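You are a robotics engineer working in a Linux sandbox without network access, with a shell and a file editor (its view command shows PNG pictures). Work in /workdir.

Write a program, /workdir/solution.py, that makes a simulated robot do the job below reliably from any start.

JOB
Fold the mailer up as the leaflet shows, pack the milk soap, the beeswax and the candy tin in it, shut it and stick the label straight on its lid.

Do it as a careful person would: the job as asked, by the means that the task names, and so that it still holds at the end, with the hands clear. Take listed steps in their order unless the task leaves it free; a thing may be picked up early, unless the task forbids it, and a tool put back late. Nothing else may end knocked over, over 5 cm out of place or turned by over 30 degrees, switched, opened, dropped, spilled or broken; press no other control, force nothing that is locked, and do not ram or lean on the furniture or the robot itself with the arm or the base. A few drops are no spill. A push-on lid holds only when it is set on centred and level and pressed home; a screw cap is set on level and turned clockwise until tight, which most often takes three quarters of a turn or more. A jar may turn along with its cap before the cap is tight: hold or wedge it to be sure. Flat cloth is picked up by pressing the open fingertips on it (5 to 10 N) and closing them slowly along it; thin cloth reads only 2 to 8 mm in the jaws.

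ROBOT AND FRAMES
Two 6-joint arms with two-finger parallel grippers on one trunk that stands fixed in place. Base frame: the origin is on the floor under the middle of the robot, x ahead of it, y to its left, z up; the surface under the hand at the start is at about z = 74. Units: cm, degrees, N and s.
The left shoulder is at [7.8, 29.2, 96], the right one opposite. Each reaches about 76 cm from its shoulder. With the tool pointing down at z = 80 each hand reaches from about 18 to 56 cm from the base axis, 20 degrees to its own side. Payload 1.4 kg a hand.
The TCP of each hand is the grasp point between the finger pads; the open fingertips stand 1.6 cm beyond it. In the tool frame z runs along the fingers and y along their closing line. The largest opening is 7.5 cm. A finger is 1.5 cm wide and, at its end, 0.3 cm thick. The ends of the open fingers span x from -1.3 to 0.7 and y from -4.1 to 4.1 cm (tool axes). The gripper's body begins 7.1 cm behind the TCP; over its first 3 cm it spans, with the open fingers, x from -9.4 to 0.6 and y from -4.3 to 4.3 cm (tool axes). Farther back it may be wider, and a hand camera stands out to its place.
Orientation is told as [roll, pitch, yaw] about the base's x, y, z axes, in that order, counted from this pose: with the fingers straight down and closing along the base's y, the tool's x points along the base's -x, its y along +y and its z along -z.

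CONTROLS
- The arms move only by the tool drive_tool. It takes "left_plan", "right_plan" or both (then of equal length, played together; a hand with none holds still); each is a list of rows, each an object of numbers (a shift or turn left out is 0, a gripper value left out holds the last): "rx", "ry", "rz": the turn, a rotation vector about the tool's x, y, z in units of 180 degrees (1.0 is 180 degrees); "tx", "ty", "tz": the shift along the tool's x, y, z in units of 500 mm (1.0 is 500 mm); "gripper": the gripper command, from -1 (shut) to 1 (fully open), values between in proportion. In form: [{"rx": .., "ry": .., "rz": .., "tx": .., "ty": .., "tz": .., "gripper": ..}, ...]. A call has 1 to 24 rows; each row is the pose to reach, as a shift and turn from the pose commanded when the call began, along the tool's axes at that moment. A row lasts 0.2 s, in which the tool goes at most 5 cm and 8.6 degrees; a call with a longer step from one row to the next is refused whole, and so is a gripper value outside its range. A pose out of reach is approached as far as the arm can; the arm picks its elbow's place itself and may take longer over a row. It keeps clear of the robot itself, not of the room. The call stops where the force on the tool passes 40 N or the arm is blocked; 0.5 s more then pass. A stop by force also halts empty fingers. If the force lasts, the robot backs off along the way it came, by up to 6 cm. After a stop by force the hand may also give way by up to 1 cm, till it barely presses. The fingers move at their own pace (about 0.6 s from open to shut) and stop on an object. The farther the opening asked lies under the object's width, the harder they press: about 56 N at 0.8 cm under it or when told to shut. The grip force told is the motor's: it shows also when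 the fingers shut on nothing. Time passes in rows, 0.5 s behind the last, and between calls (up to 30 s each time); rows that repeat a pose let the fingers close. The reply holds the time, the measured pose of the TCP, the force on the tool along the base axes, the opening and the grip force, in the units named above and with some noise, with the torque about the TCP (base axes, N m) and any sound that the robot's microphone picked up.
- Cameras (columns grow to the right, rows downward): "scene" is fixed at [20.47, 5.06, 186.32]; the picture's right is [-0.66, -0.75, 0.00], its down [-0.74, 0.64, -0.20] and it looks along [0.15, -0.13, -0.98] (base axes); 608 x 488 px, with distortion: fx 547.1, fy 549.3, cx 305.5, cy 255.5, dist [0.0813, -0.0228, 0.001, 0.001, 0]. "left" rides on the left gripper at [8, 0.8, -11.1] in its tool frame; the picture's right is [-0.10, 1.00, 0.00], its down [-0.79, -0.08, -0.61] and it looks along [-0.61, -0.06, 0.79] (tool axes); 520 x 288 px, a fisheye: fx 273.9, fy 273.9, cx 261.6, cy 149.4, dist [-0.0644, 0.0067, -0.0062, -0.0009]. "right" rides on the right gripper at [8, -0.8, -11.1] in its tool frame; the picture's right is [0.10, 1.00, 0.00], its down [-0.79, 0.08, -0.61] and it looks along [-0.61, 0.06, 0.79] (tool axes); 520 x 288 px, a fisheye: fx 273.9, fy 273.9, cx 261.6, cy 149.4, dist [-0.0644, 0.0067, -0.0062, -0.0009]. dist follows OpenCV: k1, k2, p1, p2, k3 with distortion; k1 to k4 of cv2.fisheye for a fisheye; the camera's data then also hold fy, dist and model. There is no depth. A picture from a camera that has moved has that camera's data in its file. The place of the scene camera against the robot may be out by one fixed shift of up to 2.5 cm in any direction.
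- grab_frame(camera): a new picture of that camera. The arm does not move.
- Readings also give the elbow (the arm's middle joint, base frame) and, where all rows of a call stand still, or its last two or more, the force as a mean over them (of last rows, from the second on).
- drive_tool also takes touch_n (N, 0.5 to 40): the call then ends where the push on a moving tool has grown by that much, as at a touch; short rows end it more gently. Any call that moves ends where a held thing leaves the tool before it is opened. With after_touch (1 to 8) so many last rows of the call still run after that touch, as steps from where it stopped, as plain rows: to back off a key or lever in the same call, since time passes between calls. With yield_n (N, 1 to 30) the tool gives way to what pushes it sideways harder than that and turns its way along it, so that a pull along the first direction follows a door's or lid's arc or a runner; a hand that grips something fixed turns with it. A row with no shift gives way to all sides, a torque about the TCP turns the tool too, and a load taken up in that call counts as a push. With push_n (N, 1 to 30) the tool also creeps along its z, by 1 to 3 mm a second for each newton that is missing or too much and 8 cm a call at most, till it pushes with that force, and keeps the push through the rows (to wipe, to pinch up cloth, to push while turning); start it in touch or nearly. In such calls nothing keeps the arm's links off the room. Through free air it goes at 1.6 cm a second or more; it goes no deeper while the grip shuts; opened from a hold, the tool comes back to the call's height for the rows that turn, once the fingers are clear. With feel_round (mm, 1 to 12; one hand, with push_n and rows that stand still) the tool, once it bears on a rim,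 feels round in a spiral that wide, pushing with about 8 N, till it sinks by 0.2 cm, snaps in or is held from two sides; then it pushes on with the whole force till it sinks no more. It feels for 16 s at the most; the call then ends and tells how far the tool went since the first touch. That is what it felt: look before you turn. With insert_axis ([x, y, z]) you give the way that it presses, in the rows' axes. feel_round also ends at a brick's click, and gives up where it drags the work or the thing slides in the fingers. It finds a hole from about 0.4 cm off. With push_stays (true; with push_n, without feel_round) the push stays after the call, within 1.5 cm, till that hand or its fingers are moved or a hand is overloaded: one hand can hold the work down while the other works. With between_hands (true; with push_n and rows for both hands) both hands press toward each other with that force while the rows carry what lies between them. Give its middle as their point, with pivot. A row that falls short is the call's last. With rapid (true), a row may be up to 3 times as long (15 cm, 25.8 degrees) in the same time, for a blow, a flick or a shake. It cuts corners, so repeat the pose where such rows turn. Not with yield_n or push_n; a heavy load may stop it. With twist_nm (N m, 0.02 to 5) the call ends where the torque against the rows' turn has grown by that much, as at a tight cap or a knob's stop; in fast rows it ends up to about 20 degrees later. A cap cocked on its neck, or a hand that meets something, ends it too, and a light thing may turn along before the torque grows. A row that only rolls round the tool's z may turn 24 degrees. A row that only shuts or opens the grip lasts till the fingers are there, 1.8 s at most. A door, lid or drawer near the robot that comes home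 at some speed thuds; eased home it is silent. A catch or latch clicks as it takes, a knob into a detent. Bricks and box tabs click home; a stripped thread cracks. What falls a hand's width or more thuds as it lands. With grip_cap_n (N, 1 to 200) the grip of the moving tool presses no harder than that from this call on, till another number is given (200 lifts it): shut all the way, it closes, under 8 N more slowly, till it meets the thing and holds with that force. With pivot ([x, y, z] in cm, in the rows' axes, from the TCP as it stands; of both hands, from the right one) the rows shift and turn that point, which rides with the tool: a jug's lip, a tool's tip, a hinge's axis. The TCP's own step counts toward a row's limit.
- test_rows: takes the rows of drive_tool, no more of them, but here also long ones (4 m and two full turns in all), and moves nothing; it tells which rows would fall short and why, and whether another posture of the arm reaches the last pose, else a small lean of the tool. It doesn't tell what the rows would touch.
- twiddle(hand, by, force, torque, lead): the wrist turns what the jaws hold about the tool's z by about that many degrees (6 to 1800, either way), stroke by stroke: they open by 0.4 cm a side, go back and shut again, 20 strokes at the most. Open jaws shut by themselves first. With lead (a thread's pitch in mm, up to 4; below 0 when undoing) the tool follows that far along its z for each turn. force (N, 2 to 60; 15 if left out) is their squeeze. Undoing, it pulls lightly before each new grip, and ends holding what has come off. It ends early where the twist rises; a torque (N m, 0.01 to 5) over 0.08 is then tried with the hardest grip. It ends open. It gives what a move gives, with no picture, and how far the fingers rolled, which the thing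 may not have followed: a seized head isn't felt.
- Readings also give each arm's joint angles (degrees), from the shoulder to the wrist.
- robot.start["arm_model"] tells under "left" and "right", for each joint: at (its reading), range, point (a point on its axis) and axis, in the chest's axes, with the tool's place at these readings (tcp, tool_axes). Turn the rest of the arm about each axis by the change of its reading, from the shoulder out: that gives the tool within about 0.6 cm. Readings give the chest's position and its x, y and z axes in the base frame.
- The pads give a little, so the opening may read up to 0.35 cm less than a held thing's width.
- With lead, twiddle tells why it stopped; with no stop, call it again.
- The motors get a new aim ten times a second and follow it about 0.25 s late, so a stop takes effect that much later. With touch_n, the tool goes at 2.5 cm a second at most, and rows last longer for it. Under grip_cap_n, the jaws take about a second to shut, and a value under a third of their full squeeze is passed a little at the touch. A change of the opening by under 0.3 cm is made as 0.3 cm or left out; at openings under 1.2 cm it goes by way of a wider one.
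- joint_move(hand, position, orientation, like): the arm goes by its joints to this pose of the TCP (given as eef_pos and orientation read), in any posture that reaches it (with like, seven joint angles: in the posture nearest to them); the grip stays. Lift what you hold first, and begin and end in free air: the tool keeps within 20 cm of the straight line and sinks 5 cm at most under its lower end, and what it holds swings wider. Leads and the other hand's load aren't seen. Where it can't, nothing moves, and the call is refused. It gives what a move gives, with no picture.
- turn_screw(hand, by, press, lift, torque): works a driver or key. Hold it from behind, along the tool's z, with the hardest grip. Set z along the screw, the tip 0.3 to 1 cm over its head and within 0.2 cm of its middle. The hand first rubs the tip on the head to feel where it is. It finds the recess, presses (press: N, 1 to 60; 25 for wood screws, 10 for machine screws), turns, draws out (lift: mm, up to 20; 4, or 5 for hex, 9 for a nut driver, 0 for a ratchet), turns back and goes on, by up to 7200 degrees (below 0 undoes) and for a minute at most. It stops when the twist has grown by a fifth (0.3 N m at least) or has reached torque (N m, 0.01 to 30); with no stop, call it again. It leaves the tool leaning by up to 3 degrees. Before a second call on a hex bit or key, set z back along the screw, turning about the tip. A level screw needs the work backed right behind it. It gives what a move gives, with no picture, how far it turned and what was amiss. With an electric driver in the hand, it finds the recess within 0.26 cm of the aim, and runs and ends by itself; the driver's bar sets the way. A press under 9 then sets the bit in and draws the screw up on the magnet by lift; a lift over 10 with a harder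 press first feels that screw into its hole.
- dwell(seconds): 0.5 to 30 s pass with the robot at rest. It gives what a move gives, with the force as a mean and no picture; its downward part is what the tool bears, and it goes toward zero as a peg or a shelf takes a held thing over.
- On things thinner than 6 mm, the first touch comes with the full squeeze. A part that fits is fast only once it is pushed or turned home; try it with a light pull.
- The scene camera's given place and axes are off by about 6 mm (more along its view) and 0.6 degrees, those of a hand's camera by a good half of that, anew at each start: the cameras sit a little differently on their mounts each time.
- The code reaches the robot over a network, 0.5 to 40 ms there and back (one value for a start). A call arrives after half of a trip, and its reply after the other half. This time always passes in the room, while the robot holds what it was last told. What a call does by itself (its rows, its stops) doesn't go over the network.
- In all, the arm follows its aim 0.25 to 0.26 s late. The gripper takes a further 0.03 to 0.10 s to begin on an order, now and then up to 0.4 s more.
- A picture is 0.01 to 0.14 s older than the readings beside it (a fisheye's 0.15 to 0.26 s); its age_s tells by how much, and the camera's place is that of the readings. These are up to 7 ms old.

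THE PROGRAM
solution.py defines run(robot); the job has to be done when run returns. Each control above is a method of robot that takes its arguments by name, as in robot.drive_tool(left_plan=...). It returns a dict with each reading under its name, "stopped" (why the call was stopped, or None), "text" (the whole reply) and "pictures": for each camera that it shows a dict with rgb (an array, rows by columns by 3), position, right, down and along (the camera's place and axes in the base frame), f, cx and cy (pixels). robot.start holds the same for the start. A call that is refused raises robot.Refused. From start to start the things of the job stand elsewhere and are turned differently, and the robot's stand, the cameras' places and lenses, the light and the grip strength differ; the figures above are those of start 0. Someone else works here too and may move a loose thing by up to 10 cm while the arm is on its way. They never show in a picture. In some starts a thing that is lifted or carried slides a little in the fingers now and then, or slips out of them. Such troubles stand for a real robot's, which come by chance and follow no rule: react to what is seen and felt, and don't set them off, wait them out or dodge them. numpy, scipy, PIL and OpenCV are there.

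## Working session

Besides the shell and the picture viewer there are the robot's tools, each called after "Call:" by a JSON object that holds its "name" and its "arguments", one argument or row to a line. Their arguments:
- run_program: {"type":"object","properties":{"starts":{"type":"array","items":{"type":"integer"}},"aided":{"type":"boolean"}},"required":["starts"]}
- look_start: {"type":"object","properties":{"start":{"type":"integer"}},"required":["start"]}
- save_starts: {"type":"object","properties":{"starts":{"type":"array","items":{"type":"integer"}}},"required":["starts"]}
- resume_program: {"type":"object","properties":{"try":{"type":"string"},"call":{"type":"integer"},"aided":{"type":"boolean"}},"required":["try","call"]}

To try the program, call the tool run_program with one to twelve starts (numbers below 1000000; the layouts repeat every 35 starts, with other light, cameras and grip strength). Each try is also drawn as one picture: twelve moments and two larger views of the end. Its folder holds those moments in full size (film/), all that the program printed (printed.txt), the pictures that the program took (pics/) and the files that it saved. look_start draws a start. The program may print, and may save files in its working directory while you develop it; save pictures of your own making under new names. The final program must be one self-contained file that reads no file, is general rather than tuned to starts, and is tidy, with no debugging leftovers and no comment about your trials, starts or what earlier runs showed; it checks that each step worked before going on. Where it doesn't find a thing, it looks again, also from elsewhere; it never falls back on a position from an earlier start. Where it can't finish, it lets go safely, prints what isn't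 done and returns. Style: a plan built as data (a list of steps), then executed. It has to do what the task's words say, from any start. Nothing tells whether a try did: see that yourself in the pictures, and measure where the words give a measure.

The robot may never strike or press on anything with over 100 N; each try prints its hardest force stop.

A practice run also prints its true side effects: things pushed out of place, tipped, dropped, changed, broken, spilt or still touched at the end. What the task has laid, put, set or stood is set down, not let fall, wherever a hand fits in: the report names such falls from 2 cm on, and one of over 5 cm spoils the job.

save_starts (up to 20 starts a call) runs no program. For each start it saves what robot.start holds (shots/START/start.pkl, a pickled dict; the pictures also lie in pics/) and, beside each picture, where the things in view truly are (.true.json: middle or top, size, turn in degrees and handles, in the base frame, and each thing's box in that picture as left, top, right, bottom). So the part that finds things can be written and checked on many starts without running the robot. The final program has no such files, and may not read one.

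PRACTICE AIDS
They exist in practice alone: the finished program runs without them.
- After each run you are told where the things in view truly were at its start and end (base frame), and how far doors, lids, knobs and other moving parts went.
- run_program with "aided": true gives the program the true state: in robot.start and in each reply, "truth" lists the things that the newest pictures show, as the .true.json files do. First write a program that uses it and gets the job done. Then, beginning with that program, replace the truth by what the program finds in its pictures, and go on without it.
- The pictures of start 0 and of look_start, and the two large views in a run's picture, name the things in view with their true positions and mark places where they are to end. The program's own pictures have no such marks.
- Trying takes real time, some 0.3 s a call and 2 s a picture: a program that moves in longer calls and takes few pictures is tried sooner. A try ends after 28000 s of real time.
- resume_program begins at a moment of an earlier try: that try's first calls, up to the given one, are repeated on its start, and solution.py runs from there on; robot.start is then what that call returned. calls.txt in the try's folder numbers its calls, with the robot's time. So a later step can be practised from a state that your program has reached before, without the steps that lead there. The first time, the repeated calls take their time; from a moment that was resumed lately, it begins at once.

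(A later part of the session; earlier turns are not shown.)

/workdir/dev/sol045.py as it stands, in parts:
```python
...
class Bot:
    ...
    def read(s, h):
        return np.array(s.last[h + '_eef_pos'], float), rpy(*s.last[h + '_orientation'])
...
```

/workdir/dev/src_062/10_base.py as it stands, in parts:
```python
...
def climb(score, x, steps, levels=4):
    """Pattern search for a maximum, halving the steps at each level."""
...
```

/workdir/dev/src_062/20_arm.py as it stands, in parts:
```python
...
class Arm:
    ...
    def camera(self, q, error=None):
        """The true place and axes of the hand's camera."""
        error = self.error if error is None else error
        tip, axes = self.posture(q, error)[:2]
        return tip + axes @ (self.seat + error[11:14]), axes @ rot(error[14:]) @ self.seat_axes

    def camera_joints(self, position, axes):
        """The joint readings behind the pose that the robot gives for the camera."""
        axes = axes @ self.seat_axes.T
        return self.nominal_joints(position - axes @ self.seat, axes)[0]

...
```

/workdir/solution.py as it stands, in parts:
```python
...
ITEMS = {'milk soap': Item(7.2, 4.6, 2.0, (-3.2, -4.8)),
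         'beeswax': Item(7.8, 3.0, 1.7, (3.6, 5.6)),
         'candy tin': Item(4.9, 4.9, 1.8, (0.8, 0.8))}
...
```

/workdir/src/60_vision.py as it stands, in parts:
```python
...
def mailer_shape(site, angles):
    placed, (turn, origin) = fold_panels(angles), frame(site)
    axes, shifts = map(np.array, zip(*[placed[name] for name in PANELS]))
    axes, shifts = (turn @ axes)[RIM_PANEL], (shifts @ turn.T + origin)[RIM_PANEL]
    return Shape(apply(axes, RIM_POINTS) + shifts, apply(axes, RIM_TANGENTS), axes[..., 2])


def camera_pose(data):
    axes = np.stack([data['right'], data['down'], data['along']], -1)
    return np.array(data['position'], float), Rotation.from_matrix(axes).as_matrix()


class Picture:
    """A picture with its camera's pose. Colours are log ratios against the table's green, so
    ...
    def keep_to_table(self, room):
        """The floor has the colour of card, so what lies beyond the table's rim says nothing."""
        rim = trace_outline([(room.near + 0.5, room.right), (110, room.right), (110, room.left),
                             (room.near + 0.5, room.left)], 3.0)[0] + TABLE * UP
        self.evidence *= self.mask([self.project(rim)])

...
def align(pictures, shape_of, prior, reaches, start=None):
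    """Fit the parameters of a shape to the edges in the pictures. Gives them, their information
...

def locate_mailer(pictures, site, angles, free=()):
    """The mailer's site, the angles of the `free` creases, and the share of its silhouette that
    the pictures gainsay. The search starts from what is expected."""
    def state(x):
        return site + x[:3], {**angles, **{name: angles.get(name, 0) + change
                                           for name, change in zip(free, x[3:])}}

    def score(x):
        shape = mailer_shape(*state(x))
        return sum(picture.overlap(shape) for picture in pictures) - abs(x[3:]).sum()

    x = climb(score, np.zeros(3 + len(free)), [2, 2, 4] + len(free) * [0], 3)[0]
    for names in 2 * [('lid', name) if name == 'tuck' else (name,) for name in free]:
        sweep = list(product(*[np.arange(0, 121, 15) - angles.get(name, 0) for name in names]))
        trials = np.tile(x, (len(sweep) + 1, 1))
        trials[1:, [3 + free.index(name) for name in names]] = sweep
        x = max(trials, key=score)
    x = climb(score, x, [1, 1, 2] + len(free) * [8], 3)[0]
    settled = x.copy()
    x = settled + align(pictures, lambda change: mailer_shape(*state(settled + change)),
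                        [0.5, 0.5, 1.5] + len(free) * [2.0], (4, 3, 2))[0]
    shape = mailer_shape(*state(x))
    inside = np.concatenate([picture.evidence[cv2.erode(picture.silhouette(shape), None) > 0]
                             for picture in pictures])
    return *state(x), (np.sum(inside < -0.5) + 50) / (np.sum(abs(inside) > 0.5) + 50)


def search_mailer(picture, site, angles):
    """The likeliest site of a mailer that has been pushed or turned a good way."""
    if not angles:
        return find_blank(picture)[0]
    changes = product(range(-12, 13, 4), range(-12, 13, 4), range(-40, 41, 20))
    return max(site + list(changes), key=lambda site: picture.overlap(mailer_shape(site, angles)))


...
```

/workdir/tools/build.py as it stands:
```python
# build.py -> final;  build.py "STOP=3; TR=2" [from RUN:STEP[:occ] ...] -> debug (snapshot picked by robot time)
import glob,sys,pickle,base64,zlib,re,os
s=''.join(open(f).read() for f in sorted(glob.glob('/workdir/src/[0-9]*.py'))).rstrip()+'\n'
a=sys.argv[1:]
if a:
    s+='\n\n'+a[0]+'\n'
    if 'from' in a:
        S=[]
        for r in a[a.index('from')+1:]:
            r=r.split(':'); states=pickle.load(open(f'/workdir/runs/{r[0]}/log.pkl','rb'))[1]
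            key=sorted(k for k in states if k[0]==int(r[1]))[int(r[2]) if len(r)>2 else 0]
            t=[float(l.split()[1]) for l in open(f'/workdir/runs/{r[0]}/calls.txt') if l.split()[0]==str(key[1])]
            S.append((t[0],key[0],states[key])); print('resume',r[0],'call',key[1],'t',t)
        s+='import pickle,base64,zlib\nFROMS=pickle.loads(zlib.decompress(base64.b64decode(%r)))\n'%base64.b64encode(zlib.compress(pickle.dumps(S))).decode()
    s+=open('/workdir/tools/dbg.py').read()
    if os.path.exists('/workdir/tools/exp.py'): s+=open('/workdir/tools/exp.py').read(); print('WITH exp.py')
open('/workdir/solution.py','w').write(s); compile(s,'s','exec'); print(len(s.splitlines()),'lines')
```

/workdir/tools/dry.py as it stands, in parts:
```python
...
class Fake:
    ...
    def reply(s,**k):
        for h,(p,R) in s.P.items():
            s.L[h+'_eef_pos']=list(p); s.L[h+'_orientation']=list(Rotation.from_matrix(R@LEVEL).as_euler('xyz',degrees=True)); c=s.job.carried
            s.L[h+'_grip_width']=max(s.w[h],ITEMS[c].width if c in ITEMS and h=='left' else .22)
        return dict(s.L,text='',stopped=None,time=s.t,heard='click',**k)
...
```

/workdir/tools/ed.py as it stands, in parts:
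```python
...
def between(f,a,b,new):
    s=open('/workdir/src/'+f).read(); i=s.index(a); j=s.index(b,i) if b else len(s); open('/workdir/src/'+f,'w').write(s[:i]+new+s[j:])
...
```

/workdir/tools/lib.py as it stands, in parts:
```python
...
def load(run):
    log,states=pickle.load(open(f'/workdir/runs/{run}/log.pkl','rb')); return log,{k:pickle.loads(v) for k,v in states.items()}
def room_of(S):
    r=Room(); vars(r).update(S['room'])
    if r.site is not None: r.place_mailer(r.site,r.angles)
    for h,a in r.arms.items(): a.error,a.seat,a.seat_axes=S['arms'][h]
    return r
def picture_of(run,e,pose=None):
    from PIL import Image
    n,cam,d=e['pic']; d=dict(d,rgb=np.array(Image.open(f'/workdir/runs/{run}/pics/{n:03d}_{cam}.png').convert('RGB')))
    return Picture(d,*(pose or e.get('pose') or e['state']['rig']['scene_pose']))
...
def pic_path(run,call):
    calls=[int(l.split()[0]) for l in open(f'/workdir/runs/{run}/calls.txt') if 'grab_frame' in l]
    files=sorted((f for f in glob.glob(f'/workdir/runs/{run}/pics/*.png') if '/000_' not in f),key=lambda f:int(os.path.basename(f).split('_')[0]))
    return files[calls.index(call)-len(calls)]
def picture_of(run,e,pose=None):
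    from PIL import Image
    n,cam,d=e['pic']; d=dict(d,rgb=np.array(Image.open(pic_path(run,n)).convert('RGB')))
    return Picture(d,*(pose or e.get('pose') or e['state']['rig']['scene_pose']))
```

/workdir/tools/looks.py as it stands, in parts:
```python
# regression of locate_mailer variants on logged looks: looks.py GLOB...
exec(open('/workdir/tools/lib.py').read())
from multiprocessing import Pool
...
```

```bash
cd /workdir && cat /tmp/dry.txt; cp -r src dev/src_tmp && cat > /tmp/f.py <<'E'
exec(open('/workdir/tools/ed.py').read())
between(V,"    x = climb(score, np.zeros(3 + len(free))","    shape = mailer_shape(*state(x))\n    inside",'''    def swept(x):
        for names in 2 * [('lid', name) if name == 'tuck' else (name,) for name in free]:
            sweep = list(product(*[np.arange(0, 121, 15) - angles.get(name, 0) for name in names]))
            trials = np.tile(x, (len(sweep) + 1, 1))
            trials[1:, [3 + free.index(name) for name in names]] = sweep
            x = max(trials, key=score)
        return x

    def climbed(x, shift, bend, levels=3):
        return climb(score, x, [shift, shift, 2 * shift] + len(free) * [bend], levels)[0]

    def aligned(x):
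        return x + align(pictures, lambda change: mailer_shape(*state(x + change)),
                         [0.5, 0.5, 1.5] + len(free) * [2.0], (4, 3, 2))[0]

    expected = np.zeros(3 + len(free))
    if_moved = climbed(swept(climbed(expected, 2, 0)), 1, 8)
    if_in_place = climbed(climbed(swept(expected), 0, 8), 0.5, 4, 2)
    x = max(aligned(if_moved), aligned(if_in_place), key=score)
''')
E
python3 /tmp/f.py; cat > /tmp/h.py <<'E'
exec(open('/workdir/tools/lib.py').read())
from PIL import Image
from multiprocessing import Pool
new=locate_mailer
src=open('/workdir/dev/src_tmp/60_vision.py').read(); exec(src[src.index('def locate_mailer'):src.index('def search_mailer')]); old=locate_mailer
def one(run):
    log,st=load(run); out=[]
    calls=[int(l.split()[0]) for l in open(f'/workdir/runs/{run}/calls.txt') if 'grab_frame' in l]
    for e in log:
        if e['kind']=='look' and 'lid' in e['state']['job']['loose'] and 'mailer' in e['things']:
            P=picture_of(run,e); r=room_of(e['state']); P.keep_to_table(r); loose=e['state']['job']['loose']
            f=pic_path(run,calls[calls.index(e['pic'][0])-1])
            if 'right' not in f: continue
            d=json.load(open(f[:-3]+'json')); d['rgb']=np.array(Image.open(f).convert('RGB')); a=r.arms['right']
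            Q=Picture(d,*a.camera(a.camera_joints(*camera_pose(d)))); Q.keep_to_table(r); o='%s %d true %s'%(run,e['pic'][0],[round(e['ang'].get(k,0)) for k in loose])
            for fn in (old,new):
                t=time.process_time(); s,an,dbt=fn([P,Q],*e['before'],loose); o+=' | %s %s %.2f %.1fs'%((s-r.site).round(1),[round(an[k]) for k in loose],dbt,time.process_time()-t)
            out.append(o)
    return out
runs=sorted(os.path.basename(r) for g in ('062_*','059_*','058_*','057_*','056_*','055_*','054_*') for r in glob.glob('/workdir/runs/'+g))
def safe(r):
    try: return one(r)
    except Exception as x: return ['%s %r'%(r,x)]
with Pool(2) as p: print(*sum(p.map(safe,runs),[]),sep='\n')
E
python3 /tmp/h.py; cat /tmp/dry.txt; ps aux | grep dry | head -2
```

```text
Trouble in "pack the milk soap": the left hand is 4.6 cm open
Trouble in "pack the milk soap": the milk soap is nowhere to be seen
Trouble in "pack the milk soap": the milk soap is nowhere to be seen
Trouble in "pack the milk soap": the milk soap is nowhere to be seen
Trouble in "pack the milk soap": the milk soap is nowhere to be seen
Trouble in "pack the milk soap": the milk soap is nowhere to be seen
Not done: pack the milk soap; pack the beeswax; pack the candy tin; place the box for closing; shut the lid with its wings and its flap inside; peel the label off; lay the label on the lid; press the label down
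== 5 sim 983s cpu 139s calls 358 pics 118 [38 14 90] [40 16  6] [40 -4 -6] [44  0  0] mbc
054_start0 453 true [28, 63, 85, 85] | [0. 0. 0.] [29, 61, 89, 85] 0.02 0.5s | [-0.  0. -0.] [29, 61, 102, 85] 0.02 1.0s
054_start0 475 true [55, 60, 88, 88] | [0. 0. 0.] [56, 59, 89, 82] 0.00 0.4s | [0. 0. 0.] [56, 59, 89, 82] 0.00 0.9s
055_start0 453 true [36, 64, 87, 87] | [0. 0. 0.] [37, 63, 89, 83] 0.01 0.5s | [-0.  0. -0.] [37, 63, 90, 83] 0.01 0.9s
055_start0 484 true [68, 51, 89, 89] | [0. 0. 0.] [69, 51, 75, 90] 0.00 0.5s | [0. 0. 0.] [69, 51, 75, 90] 0.00 1.0s
055_start0 494 true [68, 51, 89, 89] | [0. 0. 0.] [69, 50, 77, 90] 0.00 0.4s | [0. 0. 0.] [69, 50, 77, 90] 0.00 0.7s
055_start0 512 true [26, 51, 83, 84] | [0. 0. 0.] [27, 49, 77, 83] 0.03 0.4s | [0. 0. 0.] [27, 49, 77, 83] 0.03 0.9s
055_start0 544 true [52, 64, 88, 88] | [0. 0. 0.] [52, 61, 90, 90] 0.00 0.5s | [0. 0. 0.] [52, 61, 90, 90] 0.00 1.5s
056_start0 443 true [24, 2, 82, 82] | [-0.   0.   0.2] [26, 0, 79, 82] 0.06 0.5s | [-0.   0.   0.2] [26, 0, 79, 82] 0.06 1.0s
057_start0 471 true [91, 88, 89, 89] | [0. 0. 0.] [85, 91, 75, 90] 0.00 0.4s | [0. 0. 0.] [85, 91, 75, 90] 0.00 1.0s
057_start0 481 true [91, 88, 89, 89] | [0. 0. 0.] [84, 92, 76, 90] 0.00 0.3s | [0. 0. 0.] [84, 92, 76, 90] 0.00 0.6s
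057_start0 493 true [92, 88, 89, 89] | [0. 0. 0.] [84, 91, 75, 90] 0.00 0.3s | [0. 0. 0.] [84, 91, 75, 90] 0.00 0.7s
058_start0 455 true [91, 88, 88, 89] | [0. 0. 0.] [84, 91, 90, 90] 0.00 0.4s | [-0. -0. -0.] [84, 91, 90, 91] 0.00 0.9s
059_start24 485 true [91, 88, 89, 89] | [0. 0. 0.] [97, 90, 90, 77] 0.00 0.4s | [0. 0. 0.] [97, 90, 90, 77] 0.00 0.8s
059_start25 500 true [91, 88, 89, 89] | [0. 0. 0.] [85, 90, 75, 90] 0.00 0.5s | [0. 0. 0.] [85, 90, 75, 90] 0.00 0.9s
059_start27 458 true [91, 88, 89, 89] | [0. 0. 0.] [85, 91, 90, 90] 0.00 0.4s | [0. 0. 0.] [85, 91, 90, 90] 0.00 0.8s
059_start28 471 true [91, 88, 89, 89] | [0. 0. 0.] [83, 94, 90, 90] 0.00 0.4s | [0. 0. 0.] [83, 94, 90, 90] 0.00 0.8s
059_start29 454 true [92, 88, 89, 89] | [0. 0. 0.] [83, 94, 90, 90] 0.00 0.4s | [0. 0. 0.] [83, 94, 90, 90] 0.00 0.9s
059_start30 470 true [91, 88, 89, 89] | [0. 0. 0.] [85, 91, 64, 90] 0.00 0.4s | [ 0.  0. -0.] [85, 91, 90, 90] 0.00 0.9s
059_start31 450 true [91, 88, 89, 89] | [0. 0. 0.] [83, 92, 90, 90] 0.00 0.4s | [0. 0. 0.] [83, 92, 90, 90] 0.00 0.8s
059_start32 544 true [91, 88, 89, 89] | [0. 0. 0.] [81, 87, 90, 90] 0.01 0.4s | [0. 0. 0.] [81, 87, 90, 90] 0.01 1.0s
059_start33 455 true [91, 88, 89, 89] | [0. 0. 0.] [85, 91, 90, 65] 0.00 0.3s | [0. 0. 0.] [85, 91, 90, 65] 0.00 0.7s
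059_start34 461 true [91, 88, 89, 89] | [0. 0. 0.] [85, 94, 90, 61] 0.00 0.3s | [0. 0. 0.] [85, 94, 90, 61] 0.00 0.7s
059_start7 450 true [91, 88, 88, 89] | [0. 0. 0.] [83, 90, 90, 90] 0.00 0.3s | [0. 0. 0.] [83, 90, 90, 90] 0.00 0.6s
062_start45 476 true [91, 88, 89, 89] | [0. 0. 0.] [82, 90, 90, 90] 0.00 0.3s | [0. 0. 0.] [82, 90, 90, 90] 0.00 0.6s
062_start46 442 true [91, 88, 89, 89] | [0. 0. 0.] [84, 91, 90, 90] 0.00 0.4s | [0. 0. 0.] [84, 91, 90, 90] 0.00 0.7s
062_start47 426 true [91, 88, 89, 89] | [0. 0. 0.] [85, 93, 90, 90] 0.00 0.3s | [0. 0. 0.] [85, 93, 90, 90] 0.00 0.6s
062_start49 437 true [91, 88, 89, 89] | [0. 0. 0.] [86, 88, 70, 90] 0.00 0.4s | [0. 0. 0.] [86, 88, 70, 90] 0.00 0.7s
062_start50 521 true [91, 88, 89, 89] | [0. 0. 0.] [83, 89, 90, 90] 0.00 0.3s | [0. 0. 0.] [83, 89, 90, 90] 0.00 0.7s
062_start51 547 true [91, 88, 89, 89] | [0. 0. 0.] [86, 89, 90, 90] 0.00 0.3s | [0. 0. 0.] [86, 89, 90, 90] 0.00 0.8s
062_start52 478 true [91, 88, 89, 89] | [0. 0. 0.] [85, 89, 90, 90] 0.00 0.4s | [0. 0. 0.] [85, 89, 90, 90] 0.00 0.8s
062_start54 448 true [91, 88, 89, 89] | [0. 0. 0.] [83, 91, 90, 90] 0.00 0.3s | [0. 0. 0.] [83, 91, 90, 90] 0.00 0.6s
062_start55 457 true [92, 88, 89, 89] | [0. 0. 0.] [85, 93, 90, 90] 0.00 0.3s | [0. 0. 0.] [85, 93, 90, 90] 0.00 0.5s
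062_start58 460 true [91, 88, 89, 89] | [0. 0. 0.] [84, 90, 90, 90] 0.00 0.3s | [0. 0. 0.] [84, 90, 90, 90] 0.00 0.8s
Trouble in "pack the milk soap": the left hand is 4.6 cm open
Trouble in "pack the milk soap": the milk soap is nowhere to be seen
Trouble in "pack the milk soap": the milk soap is nowhere to be seen
Trouble in "pack the milk soap": the milk soap is nowhere to be seen
Trouble in "pack the milk soap": the milk soap is nowhere to be seen
Trouble in "pack the milk soap": the milk soap is nowhere to be seen
Not done: pack the milk soap; pack the beeswax; pack the candy tin; place the box for closing; shut the lid with its wings and its flap inside; peel the label off; lay the label on the lid; press the label down
== 5 sim 983s cpu 139s calls 358 pics 118 [38 14 90] [40 16  6] [40 -4 -6] [44  0  0] mbc
agent    17231  0.0  0.0   7696  3272 ?        S    03:24   0:00 timeout 500 python3 tools/dry.py [5,16]
```

```bash
cd /workdir && pkill -f tools/dry.py; rm -rf dev/src_tmp; python3 - <<'E'
s=open('tools/dry.py').read()
s=s.replace("""            s.L[h+'_grip_width']=max(s.w[h],ITEMS[c].width if c in ITEMS and h=='left' else .22)""","""            if h=='left': s.phase=0 if c not in ITEMS else s.phase+(s.phase==0 and s.w[h]<ITEMS[c].width or s.phase==1 and s.w[h]>ITEMS[c].width)
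            s.L[h+'_grip_width']=max(s.w[h],ITEMS[c].width if h=='left' and s.phase==1 else .22)""")
open('tools/dry.py','w').write(s)
E
(timeout 560 python3 tools/dry.py "[0]" > /tmp/dry0.txt 2>&1 &); timeout 560 python3 tools/dry.py "[18]"; sleep 20; cat /tmp/dry0.txt; python3 tools/build.py; wc -l solution.py; awk 'length>100' solution.py; python3 -m pyflakes solution.py 2>&1 | head; sed -n 1,40p solution.py; tail -5 solution.py
```

```text
   peel [LabelHold(yaw=0, side=-1), 36, 4]
The label lies 0.0 cm off the middle of the lid, turned by 0 degrees.
The mailer is folded, packed, shut and labelled.
== 18 sim 881s cpu 66s calls 356 pics 72 [42 10 96] [44  8  0] [44  8  0] [44 -2  0] [44 -2  0] mb
2591 lines
2591 solution.py
python3.13: No module named pyflakes
"""Fold a roll-end mailer, pack it, shut it and label it with two arms.

The job is the list PLAN at the end of this file. Each step has an action and a check. An action
builds a script (a list of moves, mostly in the mailer's frame), rehearses it against a model of
the arms and the room, and plays it. Units are cm, degrees and N. In the mailer's frame x points
from the front wall to the lid, y to the left and z up from the table.
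"""
import re
from collections import Counter, namedtuple
from functools import partial
from itertools import product

import cv2
import numpy as np
from scipy import ndimage, sparse
from scipy.sparse.csgraph import dijkstra
from scipy.spatial import KDTree
from scipy.spatial.transform import Rotation

HANDS = ('left', 'right')
SIGN = {'left': 1, 'right': -1}
OTHER = {'left': 'right', 'right': 'left'}
TABLE = 74.0
X, Y, UP = np.eye(3)
ZERO = np.zeros(3)
LEVEL = np.diag([-1.0, 1.0, -1.0])


class Trouble(Exception):
    """Something did not go as planned: back off, look again and retry."""


# A picture that shows too little can also upset the arithmetic; that is met in the same way.
MISHAPS = (Trouble, ValueError, IndexError, cv2.error)


# ---------------------------------------------------------------- geometry

def cos_sin(angle):
    return np.cos(np.radians(angle)), np.sin(np.radians(angle))
            if failures[index] >= TRIES or job.rig.reply['time'] > PATIENCE:
                print('Not done:', '; '.join(step.name for step in PLAN[index:]))
                return
            index -= step.back
    print('The mailer is folded, packed, shut and labelled.')
```

```bash
cd /workdir && sleep 45; cat /tmp/dry0.txt; cp -r src dev/src_063
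```

```text
   peel [LabelHold(yaw=-20, side=-1), 20, 8]
The label lies 0.1 cm off the middle of the lid, turned by 0 degrees.
The mailer is folded, packed, shut and labelled.
== 0 sim 909s cpu 102s calls 372 pics 77 [42  8 90] [ 50   2 -12] [48 -4  6] [44 -2  0] [44 -2  0] mbc
```

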